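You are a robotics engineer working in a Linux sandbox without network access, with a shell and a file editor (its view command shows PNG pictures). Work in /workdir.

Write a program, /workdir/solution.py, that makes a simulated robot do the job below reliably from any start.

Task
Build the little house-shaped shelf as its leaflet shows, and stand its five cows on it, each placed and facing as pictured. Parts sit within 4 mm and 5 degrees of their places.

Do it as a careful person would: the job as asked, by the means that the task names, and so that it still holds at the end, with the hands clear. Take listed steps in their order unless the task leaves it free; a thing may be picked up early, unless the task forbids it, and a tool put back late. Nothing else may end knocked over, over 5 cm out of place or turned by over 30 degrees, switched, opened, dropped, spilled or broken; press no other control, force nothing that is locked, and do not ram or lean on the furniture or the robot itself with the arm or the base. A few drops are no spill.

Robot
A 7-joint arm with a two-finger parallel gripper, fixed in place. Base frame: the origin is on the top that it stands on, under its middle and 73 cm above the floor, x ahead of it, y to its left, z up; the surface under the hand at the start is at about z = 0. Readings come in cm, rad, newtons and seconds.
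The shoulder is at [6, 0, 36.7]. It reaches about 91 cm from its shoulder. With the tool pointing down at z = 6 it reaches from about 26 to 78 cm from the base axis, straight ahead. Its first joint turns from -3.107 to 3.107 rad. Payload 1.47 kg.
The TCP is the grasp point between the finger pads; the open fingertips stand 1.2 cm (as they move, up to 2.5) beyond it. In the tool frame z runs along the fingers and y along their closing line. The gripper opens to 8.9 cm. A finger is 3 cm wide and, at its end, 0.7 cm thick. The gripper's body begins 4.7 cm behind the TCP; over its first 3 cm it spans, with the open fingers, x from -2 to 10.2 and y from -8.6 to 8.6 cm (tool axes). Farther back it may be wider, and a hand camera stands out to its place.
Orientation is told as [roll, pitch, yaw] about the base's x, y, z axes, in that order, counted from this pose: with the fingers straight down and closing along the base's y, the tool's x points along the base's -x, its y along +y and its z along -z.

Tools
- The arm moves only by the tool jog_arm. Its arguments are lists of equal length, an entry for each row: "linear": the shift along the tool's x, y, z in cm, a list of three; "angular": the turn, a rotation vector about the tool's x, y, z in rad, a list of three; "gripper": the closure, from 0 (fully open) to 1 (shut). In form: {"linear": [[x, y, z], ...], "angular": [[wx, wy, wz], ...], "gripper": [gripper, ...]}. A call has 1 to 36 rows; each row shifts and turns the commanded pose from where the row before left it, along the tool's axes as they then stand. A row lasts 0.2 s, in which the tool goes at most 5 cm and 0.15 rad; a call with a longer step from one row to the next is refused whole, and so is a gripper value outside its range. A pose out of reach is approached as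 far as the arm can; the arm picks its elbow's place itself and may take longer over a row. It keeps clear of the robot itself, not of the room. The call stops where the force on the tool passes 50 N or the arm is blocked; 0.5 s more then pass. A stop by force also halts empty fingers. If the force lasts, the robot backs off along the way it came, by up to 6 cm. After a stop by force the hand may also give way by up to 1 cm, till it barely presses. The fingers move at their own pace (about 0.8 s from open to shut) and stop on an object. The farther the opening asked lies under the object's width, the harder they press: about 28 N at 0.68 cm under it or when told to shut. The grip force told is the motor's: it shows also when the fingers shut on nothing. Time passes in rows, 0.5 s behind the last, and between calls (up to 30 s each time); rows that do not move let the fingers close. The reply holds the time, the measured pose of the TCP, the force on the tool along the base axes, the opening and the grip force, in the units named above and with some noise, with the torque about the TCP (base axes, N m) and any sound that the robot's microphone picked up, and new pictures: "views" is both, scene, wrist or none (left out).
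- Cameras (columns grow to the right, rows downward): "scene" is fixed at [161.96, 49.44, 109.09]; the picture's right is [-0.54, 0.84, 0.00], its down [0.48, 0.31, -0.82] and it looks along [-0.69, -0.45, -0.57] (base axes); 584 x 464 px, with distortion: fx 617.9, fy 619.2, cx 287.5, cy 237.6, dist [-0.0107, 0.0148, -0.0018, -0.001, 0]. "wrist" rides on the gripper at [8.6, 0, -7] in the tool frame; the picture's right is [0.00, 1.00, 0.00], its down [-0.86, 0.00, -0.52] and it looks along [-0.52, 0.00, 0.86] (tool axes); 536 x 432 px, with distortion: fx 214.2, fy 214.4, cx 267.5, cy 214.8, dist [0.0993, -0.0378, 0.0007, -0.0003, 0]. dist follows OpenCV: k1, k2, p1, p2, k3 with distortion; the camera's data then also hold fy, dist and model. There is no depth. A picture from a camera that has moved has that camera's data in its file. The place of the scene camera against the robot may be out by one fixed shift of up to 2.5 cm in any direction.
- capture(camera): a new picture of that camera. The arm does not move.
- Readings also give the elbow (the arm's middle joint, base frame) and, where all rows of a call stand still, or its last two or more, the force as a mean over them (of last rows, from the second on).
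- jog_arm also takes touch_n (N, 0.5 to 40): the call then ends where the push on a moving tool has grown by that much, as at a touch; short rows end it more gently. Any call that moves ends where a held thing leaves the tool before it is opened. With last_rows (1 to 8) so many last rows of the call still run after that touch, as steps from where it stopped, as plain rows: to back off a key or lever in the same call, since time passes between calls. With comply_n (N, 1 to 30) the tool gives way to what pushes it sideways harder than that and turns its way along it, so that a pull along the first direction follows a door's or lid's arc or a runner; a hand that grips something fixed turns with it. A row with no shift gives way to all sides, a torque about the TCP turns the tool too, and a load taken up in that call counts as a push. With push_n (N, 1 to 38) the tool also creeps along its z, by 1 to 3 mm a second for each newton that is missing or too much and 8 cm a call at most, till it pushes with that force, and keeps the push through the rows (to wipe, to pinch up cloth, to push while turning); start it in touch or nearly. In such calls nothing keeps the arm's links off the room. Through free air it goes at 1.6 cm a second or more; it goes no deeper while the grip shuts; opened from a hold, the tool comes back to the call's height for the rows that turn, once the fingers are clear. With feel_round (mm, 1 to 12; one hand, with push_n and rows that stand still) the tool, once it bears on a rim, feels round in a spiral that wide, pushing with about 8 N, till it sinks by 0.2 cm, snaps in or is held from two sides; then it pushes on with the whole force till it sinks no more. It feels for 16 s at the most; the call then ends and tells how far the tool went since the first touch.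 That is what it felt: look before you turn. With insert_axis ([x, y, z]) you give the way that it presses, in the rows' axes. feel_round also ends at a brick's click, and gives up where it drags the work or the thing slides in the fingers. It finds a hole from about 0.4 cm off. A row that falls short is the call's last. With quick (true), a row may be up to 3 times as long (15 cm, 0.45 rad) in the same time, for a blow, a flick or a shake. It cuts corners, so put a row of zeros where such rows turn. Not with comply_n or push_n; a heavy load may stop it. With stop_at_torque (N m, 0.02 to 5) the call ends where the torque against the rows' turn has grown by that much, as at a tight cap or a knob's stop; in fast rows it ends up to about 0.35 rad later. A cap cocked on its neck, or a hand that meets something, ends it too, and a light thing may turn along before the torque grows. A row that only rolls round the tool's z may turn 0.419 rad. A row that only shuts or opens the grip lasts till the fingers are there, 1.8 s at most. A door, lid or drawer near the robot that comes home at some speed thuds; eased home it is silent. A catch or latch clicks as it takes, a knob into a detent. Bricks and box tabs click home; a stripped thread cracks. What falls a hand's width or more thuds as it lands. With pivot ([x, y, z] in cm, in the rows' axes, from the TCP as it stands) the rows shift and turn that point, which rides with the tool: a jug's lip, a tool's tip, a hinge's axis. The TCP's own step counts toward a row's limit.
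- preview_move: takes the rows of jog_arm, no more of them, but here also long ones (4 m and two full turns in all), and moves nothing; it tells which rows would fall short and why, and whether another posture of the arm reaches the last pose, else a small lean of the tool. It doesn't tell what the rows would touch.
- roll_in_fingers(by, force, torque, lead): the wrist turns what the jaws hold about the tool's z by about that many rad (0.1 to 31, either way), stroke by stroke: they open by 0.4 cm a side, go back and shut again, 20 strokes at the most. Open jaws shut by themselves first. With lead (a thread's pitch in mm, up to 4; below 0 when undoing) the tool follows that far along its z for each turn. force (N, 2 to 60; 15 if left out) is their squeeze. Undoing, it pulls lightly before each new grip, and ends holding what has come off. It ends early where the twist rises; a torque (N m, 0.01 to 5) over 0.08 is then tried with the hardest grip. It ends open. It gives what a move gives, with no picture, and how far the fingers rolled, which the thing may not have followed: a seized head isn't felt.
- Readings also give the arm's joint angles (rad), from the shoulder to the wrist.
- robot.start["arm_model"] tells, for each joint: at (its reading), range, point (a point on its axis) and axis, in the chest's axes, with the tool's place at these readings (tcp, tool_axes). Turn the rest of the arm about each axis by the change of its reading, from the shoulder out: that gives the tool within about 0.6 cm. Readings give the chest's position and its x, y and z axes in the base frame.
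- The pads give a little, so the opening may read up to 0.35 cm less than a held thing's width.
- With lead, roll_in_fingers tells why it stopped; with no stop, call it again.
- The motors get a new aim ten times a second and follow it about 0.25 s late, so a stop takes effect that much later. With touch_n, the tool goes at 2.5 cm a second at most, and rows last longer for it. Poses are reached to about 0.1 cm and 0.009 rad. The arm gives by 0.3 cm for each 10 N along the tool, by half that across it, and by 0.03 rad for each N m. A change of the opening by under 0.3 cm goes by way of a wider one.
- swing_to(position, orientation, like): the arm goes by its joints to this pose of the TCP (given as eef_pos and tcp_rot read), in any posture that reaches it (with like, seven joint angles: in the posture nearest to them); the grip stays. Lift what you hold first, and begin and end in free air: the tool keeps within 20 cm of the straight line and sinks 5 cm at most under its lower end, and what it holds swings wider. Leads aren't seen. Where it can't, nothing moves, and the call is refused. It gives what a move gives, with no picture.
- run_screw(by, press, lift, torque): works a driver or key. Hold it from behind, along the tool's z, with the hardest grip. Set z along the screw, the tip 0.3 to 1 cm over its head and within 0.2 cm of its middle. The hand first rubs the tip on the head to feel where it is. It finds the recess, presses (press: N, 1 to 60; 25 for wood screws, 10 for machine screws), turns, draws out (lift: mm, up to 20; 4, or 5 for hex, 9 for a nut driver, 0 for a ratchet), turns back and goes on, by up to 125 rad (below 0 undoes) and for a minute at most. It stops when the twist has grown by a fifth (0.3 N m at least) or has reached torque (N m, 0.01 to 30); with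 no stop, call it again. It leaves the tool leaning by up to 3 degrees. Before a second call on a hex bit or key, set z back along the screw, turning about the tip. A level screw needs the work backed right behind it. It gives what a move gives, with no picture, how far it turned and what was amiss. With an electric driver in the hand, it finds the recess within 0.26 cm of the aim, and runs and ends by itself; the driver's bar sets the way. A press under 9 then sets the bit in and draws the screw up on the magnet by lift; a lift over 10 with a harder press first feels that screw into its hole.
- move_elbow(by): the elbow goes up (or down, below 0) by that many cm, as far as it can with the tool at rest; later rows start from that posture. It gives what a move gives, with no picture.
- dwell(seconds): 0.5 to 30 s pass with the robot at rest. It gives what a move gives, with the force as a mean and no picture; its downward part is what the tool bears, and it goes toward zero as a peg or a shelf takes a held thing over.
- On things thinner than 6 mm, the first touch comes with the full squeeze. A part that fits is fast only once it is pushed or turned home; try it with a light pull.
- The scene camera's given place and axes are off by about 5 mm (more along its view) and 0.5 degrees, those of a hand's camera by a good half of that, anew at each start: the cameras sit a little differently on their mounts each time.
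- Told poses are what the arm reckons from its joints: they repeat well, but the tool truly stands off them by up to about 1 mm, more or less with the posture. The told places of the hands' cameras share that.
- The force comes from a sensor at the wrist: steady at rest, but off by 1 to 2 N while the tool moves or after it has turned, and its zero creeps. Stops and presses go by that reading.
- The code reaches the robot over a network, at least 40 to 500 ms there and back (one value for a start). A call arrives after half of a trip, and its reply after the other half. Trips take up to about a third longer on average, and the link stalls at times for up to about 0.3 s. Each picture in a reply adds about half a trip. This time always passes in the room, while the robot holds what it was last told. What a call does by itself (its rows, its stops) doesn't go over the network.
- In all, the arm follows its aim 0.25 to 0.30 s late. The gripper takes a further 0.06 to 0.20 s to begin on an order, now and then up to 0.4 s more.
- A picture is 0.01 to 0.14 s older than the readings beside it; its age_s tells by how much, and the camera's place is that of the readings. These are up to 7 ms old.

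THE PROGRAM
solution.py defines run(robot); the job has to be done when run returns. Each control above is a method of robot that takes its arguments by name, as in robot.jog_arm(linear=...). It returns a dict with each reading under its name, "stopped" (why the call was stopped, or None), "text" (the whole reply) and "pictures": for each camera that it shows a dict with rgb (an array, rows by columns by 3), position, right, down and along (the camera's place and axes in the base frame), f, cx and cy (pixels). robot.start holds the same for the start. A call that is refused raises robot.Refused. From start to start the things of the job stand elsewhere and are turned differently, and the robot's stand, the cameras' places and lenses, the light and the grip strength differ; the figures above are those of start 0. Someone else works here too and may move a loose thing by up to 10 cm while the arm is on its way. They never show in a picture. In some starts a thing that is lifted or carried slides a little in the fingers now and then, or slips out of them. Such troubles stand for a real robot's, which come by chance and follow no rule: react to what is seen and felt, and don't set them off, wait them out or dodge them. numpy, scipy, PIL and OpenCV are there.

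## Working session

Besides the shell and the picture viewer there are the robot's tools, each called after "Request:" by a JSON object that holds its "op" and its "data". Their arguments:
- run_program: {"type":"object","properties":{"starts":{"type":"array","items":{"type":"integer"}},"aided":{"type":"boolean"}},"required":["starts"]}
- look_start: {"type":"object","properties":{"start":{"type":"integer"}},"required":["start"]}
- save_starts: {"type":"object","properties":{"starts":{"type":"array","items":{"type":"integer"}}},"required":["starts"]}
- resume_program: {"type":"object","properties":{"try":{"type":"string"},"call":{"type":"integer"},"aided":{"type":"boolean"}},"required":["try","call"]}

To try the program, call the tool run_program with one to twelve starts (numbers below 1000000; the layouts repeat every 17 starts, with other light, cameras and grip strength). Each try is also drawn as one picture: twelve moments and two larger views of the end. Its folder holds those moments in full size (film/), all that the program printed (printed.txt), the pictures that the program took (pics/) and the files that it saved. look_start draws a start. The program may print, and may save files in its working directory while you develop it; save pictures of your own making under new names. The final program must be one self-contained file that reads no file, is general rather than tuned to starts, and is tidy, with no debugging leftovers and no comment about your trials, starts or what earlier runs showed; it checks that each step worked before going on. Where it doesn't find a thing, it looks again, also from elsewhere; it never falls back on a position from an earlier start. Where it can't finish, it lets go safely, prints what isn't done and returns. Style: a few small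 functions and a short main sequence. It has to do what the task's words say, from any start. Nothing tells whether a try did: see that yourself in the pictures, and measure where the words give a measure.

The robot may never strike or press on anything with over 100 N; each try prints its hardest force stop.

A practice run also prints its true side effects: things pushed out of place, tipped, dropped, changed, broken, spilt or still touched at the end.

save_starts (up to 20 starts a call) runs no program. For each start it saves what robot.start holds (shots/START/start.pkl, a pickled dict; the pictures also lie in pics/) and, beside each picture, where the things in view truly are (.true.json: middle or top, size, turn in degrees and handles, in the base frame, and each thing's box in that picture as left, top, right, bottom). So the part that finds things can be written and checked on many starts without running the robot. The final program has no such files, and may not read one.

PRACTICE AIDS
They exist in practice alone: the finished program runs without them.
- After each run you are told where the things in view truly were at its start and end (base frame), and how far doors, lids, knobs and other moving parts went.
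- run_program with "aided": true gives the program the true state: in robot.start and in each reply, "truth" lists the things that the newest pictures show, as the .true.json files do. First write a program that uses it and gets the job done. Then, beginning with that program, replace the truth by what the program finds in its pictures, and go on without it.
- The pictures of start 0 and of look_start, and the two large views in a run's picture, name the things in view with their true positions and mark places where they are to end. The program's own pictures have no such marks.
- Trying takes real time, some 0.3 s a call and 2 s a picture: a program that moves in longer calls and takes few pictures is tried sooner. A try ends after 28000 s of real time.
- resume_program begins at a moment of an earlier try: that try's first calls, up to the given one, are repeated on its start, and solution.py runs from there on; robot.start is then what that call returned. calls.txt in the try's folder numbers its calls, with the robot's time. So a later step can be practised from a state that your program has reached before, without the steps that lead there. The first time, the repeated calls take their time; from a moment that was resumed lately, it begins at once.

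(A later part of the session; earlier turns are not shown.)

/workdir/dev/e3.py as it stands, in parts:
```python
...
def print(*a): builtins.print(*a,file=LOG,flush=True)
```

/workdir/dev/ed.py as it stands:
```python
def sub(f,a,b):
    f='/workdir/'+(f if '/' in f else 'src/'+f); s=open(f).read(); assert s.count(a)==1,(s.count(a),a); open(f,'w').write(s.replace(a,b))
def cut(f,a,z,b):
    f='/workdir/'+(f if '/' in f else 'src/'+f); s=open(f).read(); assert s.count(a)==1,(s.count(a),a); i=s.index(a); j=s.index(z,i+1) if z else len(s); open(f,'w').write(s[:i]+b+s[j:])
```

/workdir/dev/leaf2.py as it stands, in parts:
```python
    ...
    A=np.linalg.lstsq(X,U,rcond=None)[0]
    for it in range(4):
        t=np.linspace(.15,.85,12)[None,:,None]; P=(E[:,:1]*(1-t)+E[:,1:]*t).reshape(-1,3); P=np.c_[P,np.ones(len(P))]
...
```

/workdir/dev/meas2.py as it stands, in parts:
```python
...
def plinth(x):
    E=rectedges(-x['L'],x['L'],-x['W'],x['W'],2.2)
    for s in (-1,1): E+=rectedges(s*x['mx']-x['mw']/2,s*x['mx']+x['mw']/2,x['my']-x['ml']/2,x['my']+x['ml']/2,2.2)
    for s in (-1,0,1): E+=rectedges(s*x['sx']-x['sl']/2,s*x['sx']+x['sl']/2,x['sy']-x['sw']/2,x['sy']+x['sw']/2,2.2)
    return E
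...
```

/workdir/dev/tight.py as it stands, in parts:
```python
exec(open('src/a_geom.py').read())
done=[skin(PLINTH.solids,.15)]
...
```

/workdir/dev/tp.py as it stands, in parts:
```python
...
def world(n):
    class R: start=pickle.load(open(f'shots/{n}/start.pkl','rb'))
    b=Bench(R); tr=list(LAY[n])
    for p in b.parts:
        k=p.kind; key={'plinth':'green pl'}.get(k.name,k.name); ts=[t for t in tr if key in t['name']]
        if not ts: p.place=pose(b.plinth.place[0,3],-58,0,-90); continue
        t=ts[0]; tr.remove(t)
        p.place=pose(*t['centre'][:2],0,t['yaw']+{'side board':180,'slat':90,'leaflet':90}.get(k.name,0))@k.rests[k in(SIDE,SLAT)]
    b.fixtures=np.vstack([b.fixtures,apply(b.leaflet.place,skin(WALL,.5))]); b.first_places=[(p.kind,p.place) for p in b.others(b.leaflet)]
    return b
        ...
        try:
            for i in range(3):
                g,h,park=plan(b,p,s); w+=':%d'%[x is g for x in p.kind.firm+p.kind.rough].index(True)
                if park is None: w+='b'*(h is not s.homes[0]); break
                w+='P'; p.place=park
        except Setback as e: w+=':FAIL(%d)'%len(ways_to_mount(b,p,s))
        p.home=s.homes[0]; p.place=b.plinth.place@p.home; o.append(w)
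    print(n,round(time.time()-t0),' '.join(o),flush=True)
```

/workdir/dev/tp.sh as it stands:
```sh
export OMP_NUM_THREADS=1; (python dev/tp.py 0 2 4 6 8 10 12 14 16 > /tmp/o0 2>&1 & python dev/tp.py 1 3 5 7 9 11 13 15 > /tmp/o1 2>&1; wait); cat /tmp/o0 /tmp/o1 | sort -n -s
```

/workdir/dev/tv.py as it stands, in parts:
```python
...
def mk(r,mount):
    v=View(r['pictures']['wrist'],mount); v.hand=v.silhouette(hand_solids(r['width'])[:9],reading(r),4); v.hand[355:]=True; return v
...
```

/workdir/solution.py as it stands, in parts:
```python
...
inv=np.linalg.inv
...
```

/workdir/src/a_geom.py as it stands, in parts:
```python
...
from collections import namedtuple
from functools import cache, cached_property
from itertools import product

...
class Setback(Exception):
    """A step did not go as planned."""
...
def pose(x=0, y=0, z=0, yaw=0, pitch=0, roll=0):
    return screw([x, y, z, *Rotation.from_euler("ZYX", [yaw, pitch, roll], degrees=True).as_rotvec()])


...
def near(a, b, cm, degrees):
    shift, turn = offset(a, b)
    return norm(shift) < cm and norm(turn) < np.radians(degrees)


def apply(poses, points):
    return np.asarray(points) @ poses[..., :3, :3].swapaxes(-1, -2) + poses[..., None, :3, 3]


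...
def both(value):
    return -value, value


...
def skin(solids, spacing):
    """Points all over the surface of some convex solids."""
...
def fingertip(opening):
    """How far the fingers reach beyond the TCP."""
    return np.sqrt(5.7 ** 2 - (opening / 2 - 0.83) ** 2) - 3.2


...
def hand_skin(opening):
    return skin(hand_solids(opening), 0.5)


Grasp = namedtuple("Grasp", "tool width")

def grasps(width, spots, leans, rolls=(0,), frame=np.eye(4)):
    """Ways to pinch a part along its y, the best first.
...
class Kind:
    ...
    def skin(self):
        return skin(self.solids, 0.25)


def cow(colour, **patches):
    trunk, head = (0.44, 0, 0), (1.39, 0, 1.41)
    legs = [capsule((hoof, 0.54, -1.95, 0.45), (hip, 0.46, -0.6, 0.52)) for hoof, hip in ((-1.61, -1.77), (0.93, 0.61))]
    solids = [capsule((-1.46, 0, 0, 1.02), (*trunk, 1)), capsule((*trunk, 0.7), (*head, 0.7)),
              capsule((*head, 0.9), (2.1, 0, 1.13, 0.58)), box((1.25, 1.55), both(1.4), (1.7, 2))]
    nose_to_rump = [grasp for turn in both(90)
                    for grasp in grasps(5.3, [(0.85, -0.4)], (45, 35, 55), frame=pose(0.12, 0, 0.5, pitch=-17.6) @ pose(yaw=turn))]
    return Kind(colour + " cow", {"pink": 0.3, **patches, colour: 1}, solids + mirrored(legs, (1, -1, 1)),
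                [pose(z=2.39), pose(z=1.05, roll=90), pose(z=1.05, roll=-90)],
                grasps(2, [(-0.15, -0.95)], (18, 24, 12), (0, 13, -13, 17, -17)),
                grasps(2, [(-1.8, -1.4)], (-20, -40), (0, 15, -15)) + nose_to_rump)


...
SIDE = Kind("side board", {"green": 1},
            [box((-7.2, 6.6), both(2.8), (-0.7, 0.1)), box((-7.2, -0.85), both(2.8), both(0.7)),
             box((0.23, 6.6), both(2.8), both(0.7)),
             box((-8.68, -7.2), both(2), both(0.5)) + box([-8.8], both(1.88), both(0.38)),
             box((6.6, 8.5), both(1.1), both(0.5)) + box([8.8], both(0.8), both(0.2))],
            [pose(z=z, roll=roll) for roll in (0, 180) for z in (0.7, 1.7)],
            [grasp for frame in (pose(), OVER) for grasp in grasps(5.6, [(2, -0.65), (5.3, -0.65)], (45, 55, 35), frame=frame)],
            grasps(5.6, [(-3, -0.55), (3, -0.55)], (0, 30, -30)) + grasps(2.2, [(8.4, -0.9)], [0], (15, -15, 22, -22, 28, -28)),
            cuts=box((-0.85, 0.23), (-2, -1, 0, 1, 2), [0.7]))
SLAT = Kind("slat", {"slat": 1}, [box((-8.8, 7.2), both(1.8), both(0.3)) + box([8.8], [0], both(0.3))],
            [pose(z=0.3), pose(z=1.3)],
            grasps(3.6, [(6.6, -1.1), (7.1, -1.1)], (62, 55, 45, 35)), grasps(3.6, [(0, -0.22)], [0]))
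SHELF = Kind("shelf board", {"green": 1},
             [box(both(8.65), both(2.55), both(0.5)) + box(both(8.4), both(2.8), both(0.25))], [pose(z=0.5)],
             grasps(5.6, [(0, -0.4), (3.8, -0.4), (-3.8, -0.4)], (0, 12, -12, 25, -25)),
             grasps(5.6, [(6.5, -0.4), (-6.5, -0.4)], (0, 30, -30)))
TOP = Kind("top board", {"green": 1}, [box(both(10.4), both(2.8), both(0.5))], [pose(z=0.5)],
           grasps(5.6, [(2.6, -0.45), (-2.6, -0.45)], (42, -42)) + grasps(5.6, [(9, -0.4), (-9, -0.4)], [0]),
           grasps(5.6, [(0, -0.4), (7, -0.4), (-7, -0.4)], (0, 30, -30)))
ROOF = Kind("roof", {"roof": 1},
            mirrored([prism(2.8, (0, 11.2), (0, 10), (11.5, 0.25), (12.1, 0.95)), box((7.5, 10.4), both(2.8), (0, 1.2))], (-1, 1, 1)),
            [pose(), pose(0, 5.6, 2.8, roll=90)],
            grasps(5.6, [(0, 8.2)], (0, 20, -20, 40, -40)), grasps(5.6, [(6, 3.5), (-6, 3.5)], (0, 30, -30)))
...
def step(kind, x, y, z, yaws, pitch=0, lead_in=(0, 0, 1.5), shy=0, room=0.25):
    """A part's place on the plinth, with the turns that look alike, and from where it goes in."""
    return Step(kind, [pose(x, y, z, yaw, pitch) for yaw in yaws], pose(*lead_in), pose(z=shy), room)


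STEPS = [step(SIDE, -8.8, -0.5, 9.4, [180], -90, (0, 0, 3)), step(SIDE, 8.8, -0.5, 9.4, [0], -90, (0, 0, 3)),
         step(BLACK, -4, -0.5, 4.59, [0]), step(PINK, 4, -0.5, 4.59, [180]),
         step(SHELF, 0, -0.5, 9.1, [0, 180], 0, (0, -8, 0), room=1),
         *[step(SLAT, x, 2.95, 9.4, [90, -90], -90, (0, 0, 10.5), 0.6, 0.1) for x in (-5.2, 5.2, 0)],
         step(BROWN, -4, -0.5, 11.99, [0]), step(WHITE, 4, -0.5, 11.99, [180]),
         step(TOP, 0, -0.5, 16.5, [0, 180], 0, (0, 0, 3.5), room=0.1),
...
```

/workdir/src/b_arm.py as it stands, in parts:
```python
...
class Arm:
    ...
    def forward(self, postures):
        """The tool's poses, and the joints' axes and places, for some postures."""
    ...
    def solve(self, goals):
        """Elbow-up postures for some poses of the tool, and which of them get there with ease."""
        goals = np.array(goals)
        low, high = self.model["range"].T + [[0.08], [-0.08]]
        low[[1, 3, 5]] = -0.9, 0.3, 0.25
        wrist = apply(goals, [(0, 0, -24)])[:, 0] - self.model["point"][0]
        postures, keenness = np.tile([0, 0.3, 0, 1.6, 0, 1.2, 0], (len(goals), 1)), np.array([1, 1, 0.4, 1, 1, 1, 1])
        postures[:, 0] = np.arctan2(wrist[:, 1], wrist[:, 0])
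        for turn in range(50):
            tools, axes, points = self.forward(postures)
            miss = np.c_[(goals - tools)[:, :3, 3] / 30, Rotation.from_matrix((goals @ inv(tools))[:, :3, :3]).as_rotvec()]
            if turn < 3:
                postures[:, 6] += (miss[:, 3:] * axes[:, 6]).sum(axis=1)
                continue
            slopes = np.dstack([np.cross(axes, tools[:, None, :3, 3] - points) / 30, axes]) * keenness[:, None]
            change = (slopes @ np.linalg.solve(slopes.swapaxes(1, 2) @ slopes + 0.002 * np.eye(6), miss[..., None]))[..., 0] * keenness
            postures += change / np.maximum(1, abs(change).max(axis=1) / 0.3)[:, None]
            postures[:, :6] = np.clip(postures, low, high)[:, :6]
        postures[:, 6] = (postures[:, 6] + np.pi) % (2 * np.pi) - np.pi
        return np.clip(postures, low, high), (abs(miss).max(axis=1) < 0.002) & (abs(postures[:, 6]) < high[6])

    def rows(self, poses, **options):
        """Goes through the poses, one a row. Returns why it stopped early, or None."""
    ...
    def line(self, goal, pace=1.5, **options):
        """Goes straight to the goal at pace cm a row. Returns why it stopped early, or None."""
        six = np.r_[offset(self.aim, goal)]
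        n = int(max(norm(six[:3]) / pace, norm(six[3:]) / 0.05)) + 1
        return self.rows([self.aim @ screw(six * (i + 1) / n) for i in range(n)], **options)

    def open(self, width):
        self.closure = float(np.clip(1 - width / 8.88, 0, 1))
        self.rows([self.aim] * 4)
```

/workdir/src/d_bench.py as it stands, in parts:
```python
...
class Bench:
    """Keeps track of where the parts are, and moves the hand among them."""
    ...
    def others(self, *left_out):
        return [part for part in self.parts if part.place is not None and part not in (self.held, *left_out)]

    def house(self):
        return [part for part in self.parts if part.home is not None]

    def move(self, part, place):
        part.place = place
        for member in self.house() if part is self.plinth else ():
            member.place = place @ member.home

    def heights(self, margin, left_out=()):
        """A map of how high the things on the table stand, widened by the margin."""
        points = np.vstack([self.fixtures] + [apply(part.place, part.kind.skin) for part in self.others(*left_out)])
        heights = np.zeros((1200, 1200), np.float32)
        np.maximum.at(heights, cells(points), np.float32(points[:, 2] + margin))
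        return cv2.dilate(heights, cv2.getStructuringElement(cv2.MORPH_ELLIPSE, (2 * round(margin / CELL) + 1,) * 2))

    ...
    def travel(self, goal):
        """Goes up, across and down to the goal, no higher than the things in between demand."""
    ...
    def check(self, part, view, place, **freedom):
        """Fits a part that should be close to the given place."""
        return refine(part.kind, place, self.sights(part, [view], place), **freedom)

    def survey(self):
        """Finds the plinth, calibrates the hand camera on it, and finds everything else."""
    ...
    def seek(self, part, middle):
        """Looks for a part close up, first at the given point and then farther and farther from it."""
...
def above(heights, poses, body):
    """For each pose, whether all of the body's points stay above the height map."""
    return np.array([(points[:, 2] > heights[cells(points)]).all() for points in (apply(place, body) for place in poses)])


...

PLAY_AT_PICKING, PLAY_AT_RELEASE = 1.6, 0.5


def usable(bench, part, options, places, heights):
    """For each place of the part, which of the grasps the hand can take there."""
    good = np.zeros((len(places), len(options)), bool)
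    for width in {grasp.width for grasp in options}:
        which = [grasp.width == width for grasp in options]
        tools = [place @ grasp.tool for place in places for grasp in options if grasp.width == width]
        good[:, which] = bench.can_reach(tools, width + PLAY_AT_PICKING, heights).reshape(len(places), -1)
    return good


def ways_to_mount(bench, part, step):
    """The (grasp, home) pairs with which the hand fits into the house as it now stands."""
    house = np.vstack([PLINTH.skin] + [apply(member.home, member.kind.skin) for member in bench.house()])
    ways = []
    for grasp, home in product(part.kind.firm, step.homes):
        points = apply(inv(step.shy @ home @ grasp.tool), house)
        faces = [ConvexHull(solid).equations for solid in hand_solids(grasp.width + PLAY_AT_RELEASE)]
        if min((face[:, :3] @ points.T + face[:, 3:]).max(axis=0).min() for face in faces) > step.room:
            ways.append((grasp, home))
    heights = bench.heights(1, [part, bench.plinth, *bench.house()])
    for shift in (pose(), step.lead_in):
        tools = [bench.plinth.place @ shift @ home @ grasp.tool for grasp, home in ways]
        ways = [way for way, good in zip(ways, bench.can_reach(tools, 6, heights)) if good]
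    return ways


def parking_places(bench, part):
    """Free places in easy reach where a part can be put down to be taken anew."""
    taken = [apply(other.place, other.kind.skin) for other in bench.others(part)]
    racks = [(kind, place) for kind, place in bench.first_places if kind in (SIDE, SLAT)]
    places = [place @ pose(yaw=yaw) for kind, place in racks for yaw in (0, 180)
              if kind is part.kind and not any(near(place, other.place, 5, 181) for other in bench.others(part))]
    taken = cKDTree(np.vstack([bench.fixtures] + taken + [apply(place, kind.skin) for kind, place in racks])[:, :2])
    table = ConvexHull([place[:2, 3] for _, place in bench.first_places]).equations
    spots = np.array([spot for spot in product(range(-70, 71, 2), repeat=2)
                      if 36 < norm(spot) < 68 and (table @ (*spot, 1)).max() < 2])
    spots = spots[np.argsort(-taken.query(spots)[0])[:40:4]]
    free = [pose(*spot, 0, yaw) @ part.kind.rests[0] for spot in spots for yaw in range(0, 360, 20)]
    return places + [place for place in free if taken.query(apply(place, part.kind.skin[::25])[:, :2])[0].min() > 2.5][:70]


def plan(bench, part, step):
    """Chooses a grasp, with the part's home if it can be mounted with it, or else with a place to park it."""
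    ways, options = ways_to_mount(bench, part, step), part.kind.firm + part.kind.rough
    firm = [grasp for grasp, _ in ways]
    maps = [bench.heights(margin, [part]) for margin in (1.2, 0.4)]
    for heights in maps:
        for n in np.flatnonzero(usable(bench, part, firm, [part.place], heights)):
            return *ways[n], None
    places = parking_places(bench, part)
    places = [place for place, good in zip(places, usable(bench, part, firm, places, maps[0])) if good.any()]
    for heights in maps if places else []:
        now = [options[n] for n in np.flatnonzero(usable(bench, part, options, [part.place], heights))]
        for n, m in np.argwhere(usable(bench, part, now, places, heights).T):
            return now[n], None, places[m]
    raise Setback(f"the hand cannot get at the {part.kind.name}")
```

```bash
cd /workdir; cat > dev/maps.py <<'EOF'
from tp import *
ims=[]
for n in list(range(17)):
    b=world(n); H=b.heights(.2); x0=int(-20/CELL+600); y0=int((b.plinth.place[1,3]-55)/CELL+600)
    im=cv2.applyColorMap(np.uint8(np.clip(np.sqrt(H)*48,0,255)),cv2.COLORMAP_TURBO); im[H==0]=255
    cv2.circle(im,(600,630),360,(0,0,0)); im=cv2.resize(np.rot90(im[x0:x0+580,y0:y0+520]).copy(),(348,312),interpolation=cv2.INTER_AREA)
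    cv2.putText(im,str(n),(310,20),0,.7,(0,0,0),2); im[0]=im[:,0]=0; ims.append(im)
ims.append(im*0)
cv2.imwrite('v/a.png',np.vstack([np.hstack(ims[i:i+6]) for i in (0,6,12)]))
EOF
python dev/maps.py
```

```text
(no output)
```

View /workdir/v/a.png

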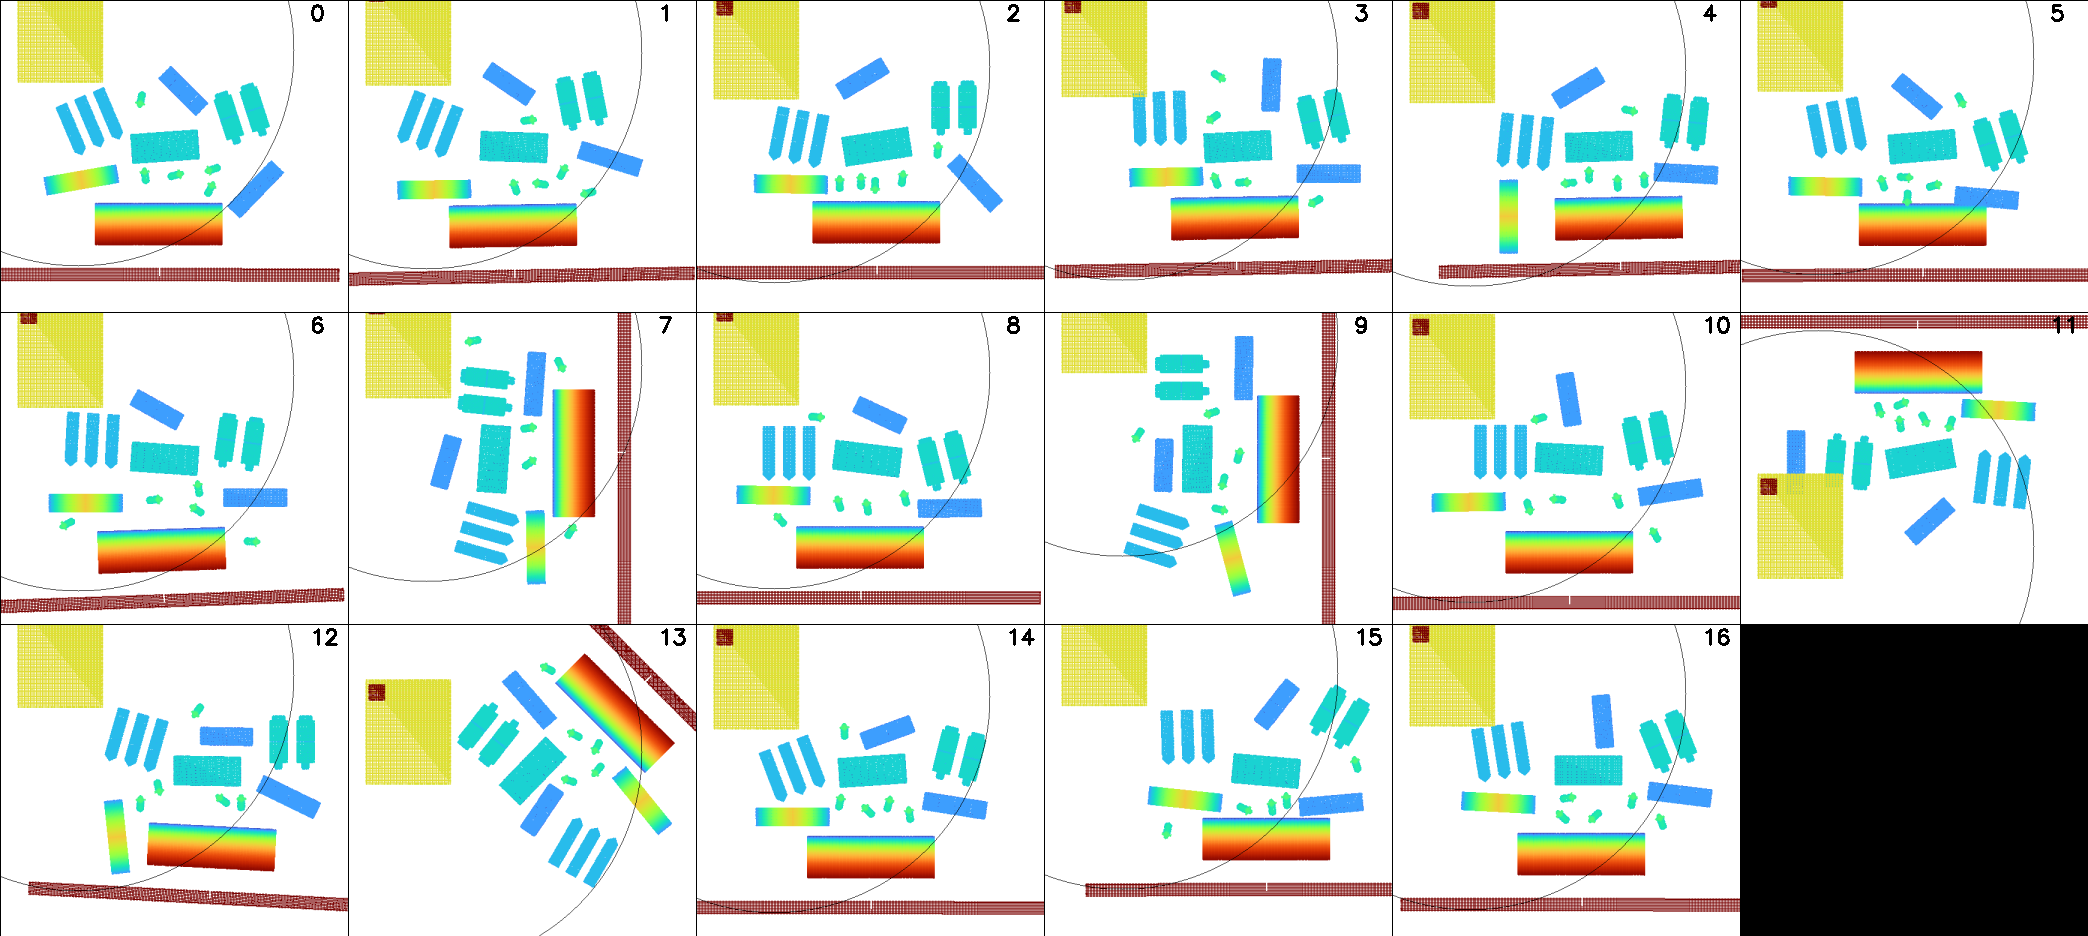

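```bash
cd /workdir; cat > dev/p.py <<'EOF'
from ed import *
sub('b_arm.py','low[[1, 3, 5]] = -0.9, 0.3, 0.25','low[[1, 3]] = -0.9, 0.1')
sub('dev/tp.py',"b.plinth.place[0,3],-58,0,-90","b.plinth.place[0,3],b.plinth.place[1,3]-{5:34,10:33,15:30}[n],0,-90")
sub('dev/tp.py',"        except Setback as e: w+=':FAIL(%d)'%len(ways_to_mount(b,p,s))","""        except Setback as e:
            H=b.heights(.4,[p]); G=p.kind.firm+p.kind.rough; K=b.arm.solve([p.place@g.tool for g in G])[1]
            w+=':FAIL(%d,%s)'%(len(ways_to_mount(b,p,s)),''.join('xkco'[int(above(H,[p.place@g.tool],hand_skin(g.width+1.6))[0])+2*k] for g,k in zip(G,K)) if p.kind is not SLAT else '')""")
EOF
python dev/p.py; sh dev/tp.sh; cat > /tmp/q.py <<'EOF'
import sys; sys.path.insert(0,'dev')
from tp import *
a=world(0).arm
q=np.zeros((12,7)); q[:,3]=np.arange(12)*.06; P=a.forward(q)[2]
for q6 in (0,1.2): print(np.round(norm(P[:,5]-P[:,1],axis=1),2))
print(P[0].round(1))
EOF
python /tmp/q.py
```

```text
0 7 sid:0 sid:24P:0 bla:2 pin:1 she:1 sla:FAIL(18,) sla:FAIL(18,) sla:FAIL(26,) bro:48P:3 whi:7 top:FAIL(24,kxkxkxkxkxkkkkkkkkxkxkkkkkkkkx) yel:3 roo:0
1 6 sid:0 sid:0 bla:1 pin:1 she:1 sla:FAIL(18,) sla:FAIL(18,) sla:10b bro:19P:3 whi:0P:19 top:2 yel:0 roo:0
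2 7 sid:0 sid:2P:0 bla:FAIL(12,cccccccccccccccccccccccccccccxcccccccckccxcccccccccccc) pin:1 she:1 sla:FAIL(18,) sla:16P:10b sla:FAIL(26,) bro:0P:3 whi:7 top:0 yel:1 roo:0
3 6 sid:FAIL(16,kkkkkkkxkkxkxxxxxxxxxxxxooookoooookookcxcxokcxcx) sid:29P:0 bla:1 pin:13 she:1 sla:FAIL(18,) sla:FAIL(18,) sla:FAIL(26,) bro:18 whi:19 top:0 yel:0 roo:0
4 7 sid:FAIL(12,kkkkkkkxkkxkxxxxxxxxxxxxooookoooookookcxcxokcxcx) sid:FAIL(22,kkkkkkkxkkxkxxxxxxxxxxxxkkkkkkkkkkkkkkcxcxkkcxcx) bla:1 pin:1 she:1 sla:1b sla:3b sla:16P:7 bro:2P:3 whi:0P:19 top:2 yel:0 roo:0
5 7 sid:FAIL(20,kkkkkkkxkkxkxxxxxxxxxxxxooookoooookookcxxxokcxcx) sid:24P:0 bla:2 pin:1 she:1 sla:10b sla:17P:11b sla:16P:15 bro:0P:3 whi:3P:7 top:0 yel:0 roo:0
6 7 sid:0 sid:0 bla:48P:12 pin:11 she:1 sla:FAIL(18,) sla:FAIL(18,) sla:FAIL(26,) bro:4P:3 whi:0P:19 top:0 yel:0 roo:0
7 7 sid:6 sid:11 bla:2 pin:6 she:1 sla:FAIL(18,) sla:16P:0b sla:16P:0 bro:FAIL(1,cxcxccxcxcxxcxccxcxccxcxcxxcxcxkcxxxxkcxkxxxxxxxcccccc) whi:4 top:1 yel:30P:1 roo:0
8 6 sid:FAIL(20,kkkkkkkxkkxkxxxxxxxxxxxxooookoooookoooxxxxoocxcx) sid:24P:0 bla:1 pin:1 she:1 sla:FAIL(18,) sla:FAIL(18,) sla:FAIL(26,) bro:4P:3 whi:19 top:1 yel:0 roo:0
9 6 sid:6 sid:11 bla:4 pin:1 she:10 sla:FAIL(18,) sla:16P:0b sla:FAIL(26,) bro:0P:18 whi:4 top:0 yel:0 roo:3
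10 6 sid:0 sid:24P:0 bla:12 pin:5P:1 she:1 sla:3b sla:FAIL(18,) sla:FAIL(26,) bro:3 whi:19 top:0 yel:0 roo:0
11 7 sid:6 sid:6 bla:2 pin:1 she:1 sla:FAIL(18,) sla:16P:0b sla:16P:0 bro:13P:18 whi:5P:4 top:4 yel:16 roo:2
12 4 sid:FAIL(12,kkkkkkkxkkxkxxxxxxxxxxxxokookookookookcxcxokcxcx) sid:FAIL(22,kkkkkkkxkkxkxxxxxxxxxxxxkkkkkkkkkkkkkkxxxxkkxxxx) bla:1 pin:1 she:5 sla:FAIL(6,) sla:1b sla:10b bro:18 whi:7 top:2 yel:0 roo:2
13 4 sid:6 sid:11 bla:2 pin:11 she:10 sla:0b sla:2b sla:16P:0 bro:3 whi:7 top:1 yel:1 roo:1
14 5 sid:0 sid:24P:0 bla:13 pin:1 she:5 sla:11b sla:FAIL(18,) sla:FAIL(26,) bro:3 whi:19 top:0 yel:3 roo:0
15 9 sid:0 sid:FAIL(20,kkkkkkkxkkxkxxxxxxxxxxxxkkkkkkkkkkkkokcxcxokcxcx) bla:2 pin:FAIL(6,kkkkkkkkkkkkkkkkkkkkkkkkkkkkkkkkkkkkkkkkkkkkkkkkkkxkkx) she:1 sla:FAIL(2,) sla:16P:10b sla:16P:7 bro:3 whi:14P:19 top:0 yel:49P:0 roo:0
16 6 sid:FAIL(16,kkkkkkkxkkxkxxxxxxxxxxxxooookoooookookcxxxokcxcx) sid:24P:0 bla:2 pin:1 she:1 sla:FAIL(18,) sla:FAIL(18,) sla:FAIL(26,) bro:3 whi:31P:19 top:2 yel:0 roo:0
[63.62 63.97 64.27 64.51 64.69 64.82 64.88 64.89 64.85 64.74 64.57 64.35]
[63.62 63.97 64.27 64.51 64.69 64.82 64.88 64.89 64.85 64.74 64.57 64.35]
[[  6.    0.   36.7]
 [  6.    0.   36.7]
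 [  6.    0.   66. ]
 [ 11.2   0.   66. ]
 [  3.5   0.  100.3]
 [  3.5   0.  100.3]
 [ -4.1   0.  110. ]]
```

```bash
cd /workdir; cat > dev/p.py <<'EOF'
from ed import *
sub('b_arm.py','low[[1, 3]] = -0.9, 0.1','low[[1, 3]] = -0.9, 0.6')
sub('a_geom.py','grasps(2.2, [(8.4, -0.9)], [0], (15, -15, 22, -22, 28, -28)),','''grasps(5.6, [(-3, -0.4), (-6, -0.4)], [0], both(15))
            + grasps(4, [(-9, -0.4)], [0], both(20)) + grasps(2.2, [(8.4, -0.45)], [0], both(28)),''')
sub('a_geom.py','''(-7, -0.4)], (0, 30, -30)))''','''(-7, -0.4)], (0, 30, -30))
           + [grasp for x in both(10.26) for grasp in grasps(1, [(0, -0.35)], both(42), frame=pose(x, yaw=90))])''')
sub('a_geom.py','(45, 35, 55), frame','(45, 35, 55), (0, 10, -10), frame')
sub('d_bench.py','= 1.6, 0.5','= 1.2, 0.5')
sub('dev/tp.py','g.width+1.6','g.width+1.2')
cut('d_bench.py','def parking_places',None,'''def parking_places(bench, part):
    """Free places on the table, or on the battens, where a part can be put down to be taken anew."""
    racks = [(kind, place) for kind, place in bench.first_places if kind in (SIDE, SLAT)]
    for (kind, place), yaw in product(racks, (0, 180)):
        if kind is part.kind and not any(near(place, other.place, 5, 181) for other in bench.others(part)):
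            yield place @ pose(yaw=yaw)
    taken = racks + [(other.kind, other.place) for other in bench.others(part)]
    taken = cKDTree(np.vstack([bench.fixtures] + [apply(place, kind.skin) for kind, place in taken])[:, :2])
    table = ConvexHull(np.vstack([(0, 0, 0)] + [apply(place, kind.skin) for kind, place in bench.first_places])[:, :2]).equations
    spots = np.array([spot for spot in product(range(-72, 73, 2), repeat=2) if 28 < norm(spot) < 72 and (table @ (*spot, 1)).max() < -2])
    for spot, yaw in product(spots[np.argsort(-taken.query(spots)[0])[:120:2]], range(0, 360, 20)):
        place = pose(*spot, 0, yaw) @ part.kind.rests[0]
        points = apply(place, part.kind.skin[::20])[:, :2]
        if (points @ table[:, :2].T + table[:, 2]).max() < 1 and taken.query(points, distance_upper_bound=3)[0].min() > 2.5:
            yield place


Move = namedtuple("Move", "part grasp home parking")


def parking_move(bench, part, suits):
    """A move that takes the part to a parking place that suits, or None."""
    options = part.kind.firm + part.kind.rough
    for margin in MARGINS:
        heights = bench.heights(margin, [part])
        now = usable(bench, options, part.place, heights)
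        for place in parking_places(bench, part) if now else ():
            for grasp in usable(bench, now, place, heights) if suits(place) else ():
                return Move(part, grasp, None, place)


def plan(bench, step):
    """The next move: a part goes to its home, or one in the way is put aside, or it is put where it is easier to take."""
    parts, ways = [part for part in bench.loose() if part.kind is step.kind], ways_to_mount(bench, step)
    firm = [grasp for grasp, _ in ways]
    for margin in MARGINS:
        moves = [Move(part, grasp, home, None) for part in parts
                 for good in usable(bench, firm, part.place, bench.heights(margin, [part]))[:1]
                 for grasp, home in ways if grasp is good]
        if moves:
            return min(moves, key=lambda move: firm.index(move.grasp))

    def roomy(part, place):
        return usable(bench, firm, place, heights[part])

    def blockers(options):
        for part, other in product(parts, bench.loose()):
            if other is not part and near(part.place, other.place, 30, 181):
                for grasp in usable(bench, options, part.place, bench.heights(MARGINS[-1], [part, other]))[:1]:
                    hand = cKDTree(apply(part.place @ grasp.tool, hand_skin(grasp.width))[:, :2])
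                    yield parking_move(bench, other, lambda place: hand.query(apply(place, other.kind.skin[::50])[:, :2])[0].min() > 5)

    heights = {part: bench.heights(MARGINS[0], [part]) for part in parts}
    moves = chain(blockers(firm), (parking_move(bench, part, partial(roomy, part)) for part in parts),
                  blockers(step.kind.firm + step.kind.rough))
    for move in filter(None, moves):
        return move
    raise Setback(f"the hand cannot get at the {step.kind.name}")


''')
cut('d_bench.py','def usable','def ways_to_mount','''MARGINS = 1.2, 0.4


def usable(bench, options, place, heights):
    """The grasps with which the hand can take a part that is at this place."""
    options = [grasp for grasp in options if above(heights, [place @ grasp.tool], hand_skin(grasp.width + PLAY_AT_PICKING))[0]]
    tools = [pose(z=lift) @ place @ grasp.tool for grasp in options for lift in (0, 5)]
    return options and list(compress(options, bench.arm.solve(tools)[1].reshape(-1, 2).all(axis=1)))


''')
sub('d_bench.py','def ways_to_mount(bench, part, step)','def ways_to_mount(bench, step)')
sub('d_bench.py','product(part.kind.firm, step.homes)','product(step.kind.firm, step.homes)')
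sub('d_bench.py','[part, bench.plinth, *bench.house()]','[bench.plinth, *bench.house()]')
sub('d_bench.py','''    def move(self''','''    def loose(self):
        return [part for part in self.others(self.plinth, self.leaflet) if part.home is None]

    def move(self''')
sub('a_geom.py','''Grasp = namedtuple("Grasp", "tool width")''','''class Grasp:
    """The tool's pose in a part's frame, and the part's width between the pads."""

    def __init__(self, tool, width):
        self.tool, self.width = tool, width''')
sub('a_geom.py','cache, cached_property','cache, cached_property, partial')
sub('a_geom.py','import product','import chain, compress, product')
sub('dev/tp.py',"g,h,park=plan(b,p,s); w+=':%d'%[x is g for x in p.kind.firm+p.kind.rough].index(True)","p,g,h,park=plan(b,s); w+=':'+p.kind.name[:3]*(p.kind is not s.kind)+'%d'%(p.kind.firm+p.kind.rough).index(g)")
sub('dev/tp.py',"            H=b.heights(.4,[p])","            p=[p for p in b.loose() if p.kind is s.kind][0]; H=b.heights(.4,[p])")
sub('dev/tp.py',"range(3)","range(4)")
EOF
python dev/p.py; sh dev/tp.sh
```

```text
0 6 sid:2 sid:24P:0 bla:2 pin:1 she:1 sla:roo0P:10b sla:10b sla:17P:10b bro:46P:3 whi:7 top:35P:5 yel:3 roo:0
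Traceback (most recent call last):
  File "/workdir/dev/tp.py", line 18, in <module>
    p=min([p for p in b.parts if p.kind is s.kind and p.home is None],key=lambda p:abs(norm(p.place[:2,3])-50)); w=s.kind.name[:3]
ValueError: min() iterable argument is empty
Traceback (most recent call last):
  File "/workdir/dev/tp.py", line 18, in <module>
    p=min([p for p in b.parts if p.kind is s.kind and p.home is None],key=lambda p:abs(norm(p.place[:2,3])-50)); w=s.kind.name[:3]
ValueError: min() iterable argument is empty
1 6 sid:0 sid:0 bla:1 pin:1 she:1 sla:10b sla:roo0P:7b sla:10b bro:19P:3 whi:0P:19 top:2 yel:0 roo:0
2 5 sid:0 sid:24P:0 bla:14 pin:1 she:1 sla:roo5P:3b sla:10b sla:10b bro:0P:3 whi:7 top:0 yel:1 roo:5
3 5 sid:32P:5 sid:25P:0 bla:1 pin:13 she:1 sla:roo5P:2b sla:10b sla:10b bro:18 whi:19 top:0 yel:0 roo:5
```

```bash
cd /workdir; cat > dev/p.py <<'EOF'
from ed import *
sub('dev/tp.py',"        p.home=s.homes[0];","        if p.kind is not s.kind: p=[p for p in b.loose() if p.kind is s.kind][0]\n        p.home=s.homes[0];")
EOF
python dev/p.py; sh dev/tp.sh | tail -13
cat > src/e_skill.py <<'EOF'
# ---------------------------------------------------------------- handling

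def up(height, place):
    return pose(z=height) @ place


def pick(bench, part, grasp):
    """Takes a last close look at the part, grips it and lifts it."""
    arm = bench.arm
    arm.open(grasp.width + PLAY_AT_PICKING)
    top = apply(part.place, part.kind.skin)[:, 2].max()
    hover = top + 1.5 - apply(part.place @ grasp.tool, hand_skin(grasp.width))[:, 2].min()
    bench.travel(up(hover, part.place @ grasp.tool))
    match = bench.check(part, bench.view(), part.place)
    if match.quality < SURE:
        raise Setback(f"the {part.kind.name} is not where it was")
    part.place = match.place
    arm.line(up(hover - 1, part.place @ grasp.tool))
    if arm.line(part.place @ grasp.tool, 0.4, touch_n=6) and not near(arm.tool, part.place @ grasp.tool, 0.3, 2):
        raise Setback(f"the fingers met something beside the {part.kind.name}")
    arm.open(0)
    if abs(arm.opening - grasp.width) > 0.7:
        raise Setback(f"the {part.kind.name} is not properly between the fingers")
    bench.held, bench.in_hand = part, inv(arm.tool) @ part.place
    measure_hold(bench, bench.view(), grasp)
    arm.line(up(3, arm.aim), 0.6)
    measure_hold(bench, bench.view(), grasp)


def measure_hold(bench, view, grasp):
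    """Measures how the part now sits in the fingers."""
    tool = bench.arm.tool
    match = bench.check(bench.held, view, tool @ bench.in_hand, play=(0.3, 0.1, 0.3, 0.02, 0.05, 0.02),
                        axes=tool @ pose(z=fingertip(grasp.width) - 0.5))
    bench.in_hand = inv(tool) @ match.place


def steer(bench, place, tries=4):
    """Brings the held part to a place, making up for what the arm falls short."""
    arm, low = bench.arm, apply(place, bench.held.kind.skin)[:, 2]
    foot = bench.held.kind.skin[low < low.min() + 0.3].mean(axis=0, keepdims=True)
    arm.line(place @ inv(bench.in_hand), 0.8)
    for _ in range(tries):
        miss = (apply(place, foot) - apply(arm.tool @ bench.in_hand, foot))[0]
        print("miss", (miss @ bench.plinth.place[:3, :3]).round(3))
        if norm(miss[:2]) < 0.025:
            break
        arm.line(pose(*miss) @ arm.aim)


def mount(bench, step, part, grasp, home):
    arm, plinth = bench.arm, bench.plinth
    bench.travel(plinth.place @ step.lead_in @ home @ inv(bench.in_hand))
    view = bench.view()
    measure_hold(bench, view, grasp)
    bench.move(plinth, bench.check(plinth, view, plinth.place, play=(0.1, 0.1, 0.03, 0.001, 0.001, 0.01)).place)
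    way = plinth.place[:3, :3] @ step.lead_in[:3, 3] / norm(step.lead_in[:3, 3])
    depth = {SIDE: 1.6, SLAT: 1.6, SHELF: 5.6, TOP: 2.2, ROOF: 1.2}.get(part.kind, 0) + 0.4
    steer(bench, pose(*way * depth) @ plinth.place @ home)
    arm.line(pose(*way * (step.shy[2, 3] - depth - 0.1 * (part.kind is not SHELF))) @ arm.aim, 0.12, touch_n=5)
    arm.rows([arm.aim] * 2)
    print("at", show(inv(plinth.place) @ arm.tool @ bench.in_hand, home))
    measure_hold(bench, bench.view(), grasp)
    print("at", show(inv(plinth.place) @ arm.tool @ bench.in_hand, home))
    let_go(bench, grasp)
    part.home = home
    bench.move(plinth, plinth.place)
    bench.check(part, bench.view(), part.place, play=(0.5, 0.5, 0.5, 0.05, 0.05, 0.05))
    arm.robot.capture(camera="scene")


def let_go(bench, grasp):
    arm, part = bench.arm, bench.held
    part.place, bench.held = arm.tool @ bench.in_hand, None
    arm.open(grasp.width + PLAY_AT_RELEASE)
    arm.line(up(4, arm.aim), 0.5)


def park(bench, grasp, place):
    bench.travel(up(2, place @ grasp.tool))
    bench.arm.line(place @ grasp.tool, 0.25, touch_n=4)
    let_go(bench, grasp)


def do_step(bench, step):
    for attempt in range(5):
        try:
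            part = min([part for part in bench.loose() if part.kind is step.kind], key=lambda part: norm(part.place[:2, 3]))
            move = plan(bench, step)
            if attempt or "cow" in step.kind.name:
                bench.seek(move.part, move.part.place[:3, 3])
                move = plan(bench, step)
            pick(bench, move.part, move.grasp)
            if move.home is not None:
                return mount(bench, step, move.part, move.grasp, move.home)
            park(bench, move.grasp, move.parking)
        except Setback as why:
            print(why)
            if bench.held:
                raise


def run(robot):
    bench = Bench(robot)
    bench.survey()
    for step in STEPS:
        do_step(bench, step)
EOF
cat > dev/hook.py <<'EOF'


# ================= dev hook
import builtins, pickle, traceback, time
LOG=open('log.txt','w'); np.set_printoptions(suppress=True,linewidth=200)
def print(*a): builtins.print(*a,file=LOG,flush=True)
def fm(v,n=2): return '('+' '.join('%.*f'%(n,x) for x in v)+')'
def show(A,B): return fm((A-B)[:3,3])+fm(np.degrees(Rotation.from_matrix((A@inv(B))[:3,:3]).as_rotvec()),1)
class Spy:
    def __init__(s,r): s.r=r; s.start=r.start; s.Refused=r.Refused; s.n=0; s.b=None; s.said={}
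    def __getattr__(s,name):
        def f(**k):
            r=getattr(s.r,name)(**k); s.n+=1; b=s.b
            if 'eef_pos' in r:
                F=np.array(r['wrist_force'])@(b.plinth.place[:3,:3] if b.plinth.place is not None else np.eye(3))
                print('    #%d'%s.n,name[:3],len(k.get('linear',())),{a:v for a,v in k.items() if a not in('linear','angular','gripper')} or '','t%.0f'%r['clock'],fm(r['eef_pos']),'F'+fm(F,1),'w',r['width'],r['grasp_force'],'q'+fm(r['joint angles'],1),r['stopped'] or '',[l for l in r['text'].split('\n') if any(w in l.lower() for w in('sound','heard','click','thud','felt'))] or '')
            if r.get('pictures'):
                pickle.dump((r,[(p.place,p.home) for p in b.parts],b.mount,b.parts.index(b.held) if b.held else None,b.in_hand,[(p.kind.name) for p in b.parts]),open('r%03d.pkl'%s.n,'wb'))
                tr=r.get('truth') or []; P=[t for t in tr if t['name']=='green plinth']
                for t in tr if P and b.plinth.place is not None else []:
                    c=(np.array(t['centre'])-P[0]['centre'])@b.plinth.place[:3,:3]+(0,0,1.1)
                    if abs(c[0])<11 and abs(c[1])<5:
                        m=(fm(c,1) if t is not P[0] else fm(t['centre'],1),(t['yaw']-P[0]['yaw']+45)%90-45,t['tilt']); key=(t['name'],round(c[0]/4))
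                        if s.said.get(key)!=m: print('      TRUE',t['name'],*m); s.said[key]=m
            return r
        return f
def wrap(o,name,after):
    f=o[name] if isinstance(o,dict) else getattr(o,name)
    def g(*a,**k):
        r=f(*a,**k); after(r,*a,**k); return r
    o.__setitem__(name,g) if isinstance(o,dict) else setattr(o,name,g)
wrap(Bench,'__init__',lambda r,b,robot:setattr(robot,'b',b))
wrap(Bench,'survey',lambda r,b:print('SURVEY',b.mount.round(4),[(p.kind.name[:5],fm(p.place[:3,3],1)) for p in b.parts]))
wrap(Bench,'check',lambda m,b,p,v,place,**k:print('  check',p.kind.name,'q%.2f v%.2f'%m[1:],show(inv(b.plinth.place)@m.place,inv(b.plinth.place)@place)))
wrap(globals(),'search',lambda m,k,*a:print('  search',k.name,'q%.2f v%.2f'%m[1:],m.place is not None and show(m.place,pose())))
wrap(globals(),'plan',lambda m,b,s:print('PLAN',s.kind.name,':',m.part.kind.name,(m.part.kind.firm+m.part.kind.rough).index(m.grasp),'home' if m.parking is None else 'park'+fm(m.parking[:3,3],0)))
_run=run
def run(robot):
    try: _run(Spy(robot))
    except Exception: print(traceback.format_exc()); builtins.print(traceback.format_exc()[-300:])
EOF
cat > mk.sh <<'EOF'
cd /workdir; cat src/*.py dev/hook.py "$@" > solution.py; python -c "import ast;ast.parse(open('solution.py').read())"
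EOF
sh mk.sh
```

```text
TypeError: ways_to_mount() takes 2 positional arguments but 3 were given
1 5 sid:0 sid:0 bla:1 pin:1 she:1 sla:10b sla:roo0P:7b sla:10b bro:19P:3 whi:0P:19 top:2 yel:0 roo:0
2 5 sid:0 sid:24P:0 bla:14 pin:1 she:1 sla:roo5P:3b sla:10b sla:10b bro:0P:3 whi:7 top:0 yel:1 roo:5
3 5 sid:32P:5 sid:25P:0 bla:1 pin:13 she:1 sla:roo5P:2b sla:10b sla:10b bro:18 whi:19 top:0 yel:0 roo:5
4 19 sid:pin4P:bro1P:bro1P:bro1P sid:24P:0 bla:1 pin:1 she:1 sla:1b sla:3b sla:roo5P:10b bro:3 whi:0P:19 top:2 yel:0 roo:5
5 21 sid:yel0P:she0P:she0P:she0P sid:25P:0 bla:2 pin:1 she:1 sla:10b sla:roo0P:10b sla:10b bro:0P:3 whi:1P:7 top:0 yel:0 roo:0
6 5 sid:0 sid:0 bla:61P:1 pin:11 she:1 sla:roo0P:10b sla:10b sla:10b bro:6 whi:0P:19 top:0 yel:0 roo:0
7 6 sid:6 sid:9 bla:2 pin:6 she:1 sla:roo0P:3b sla:16P:3b sla:16P:7 bro:32P:18 whi:4 top:0 yel:31P:1 roo:0
8 5 sid:24P:0 sid:24P:0 bla:1 pin:1 she:1 sla:roo0P:10b sla:10b sla:10b bro:3 whi:19 top:1 yel:0 roo:0
10 5 sid:2 sid:24P:0 bla:2 pin:20P:1 she:1 sla:3b sla:roo5P:10b sla:10b bro:3 whi:19 top:0 yel:0 roo:5
12 21 sid:24P:0 sid:she1P:she0P:she0P:she0P bla:1 pin:1 she:1 sla:16P:16P:16P:16P sla:3b sla:15 bro:18 whi:7 top:13P:0 yel:0 roo:2
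14 4 sid:0 sid:24P:5 bla:13 pin:1 she:5 sla:11b sla:roo0P:10b sla:10b bro:6 whi:19 top:0 yel:3 roo:0
16 5 sid:30P:8 sid:25P:0 bla:2 pin:1 she:1 sla:roo5P:10b sla:10b sla:10b bro:3 whi:31P:19 top:2 yel:0 roo:5
```

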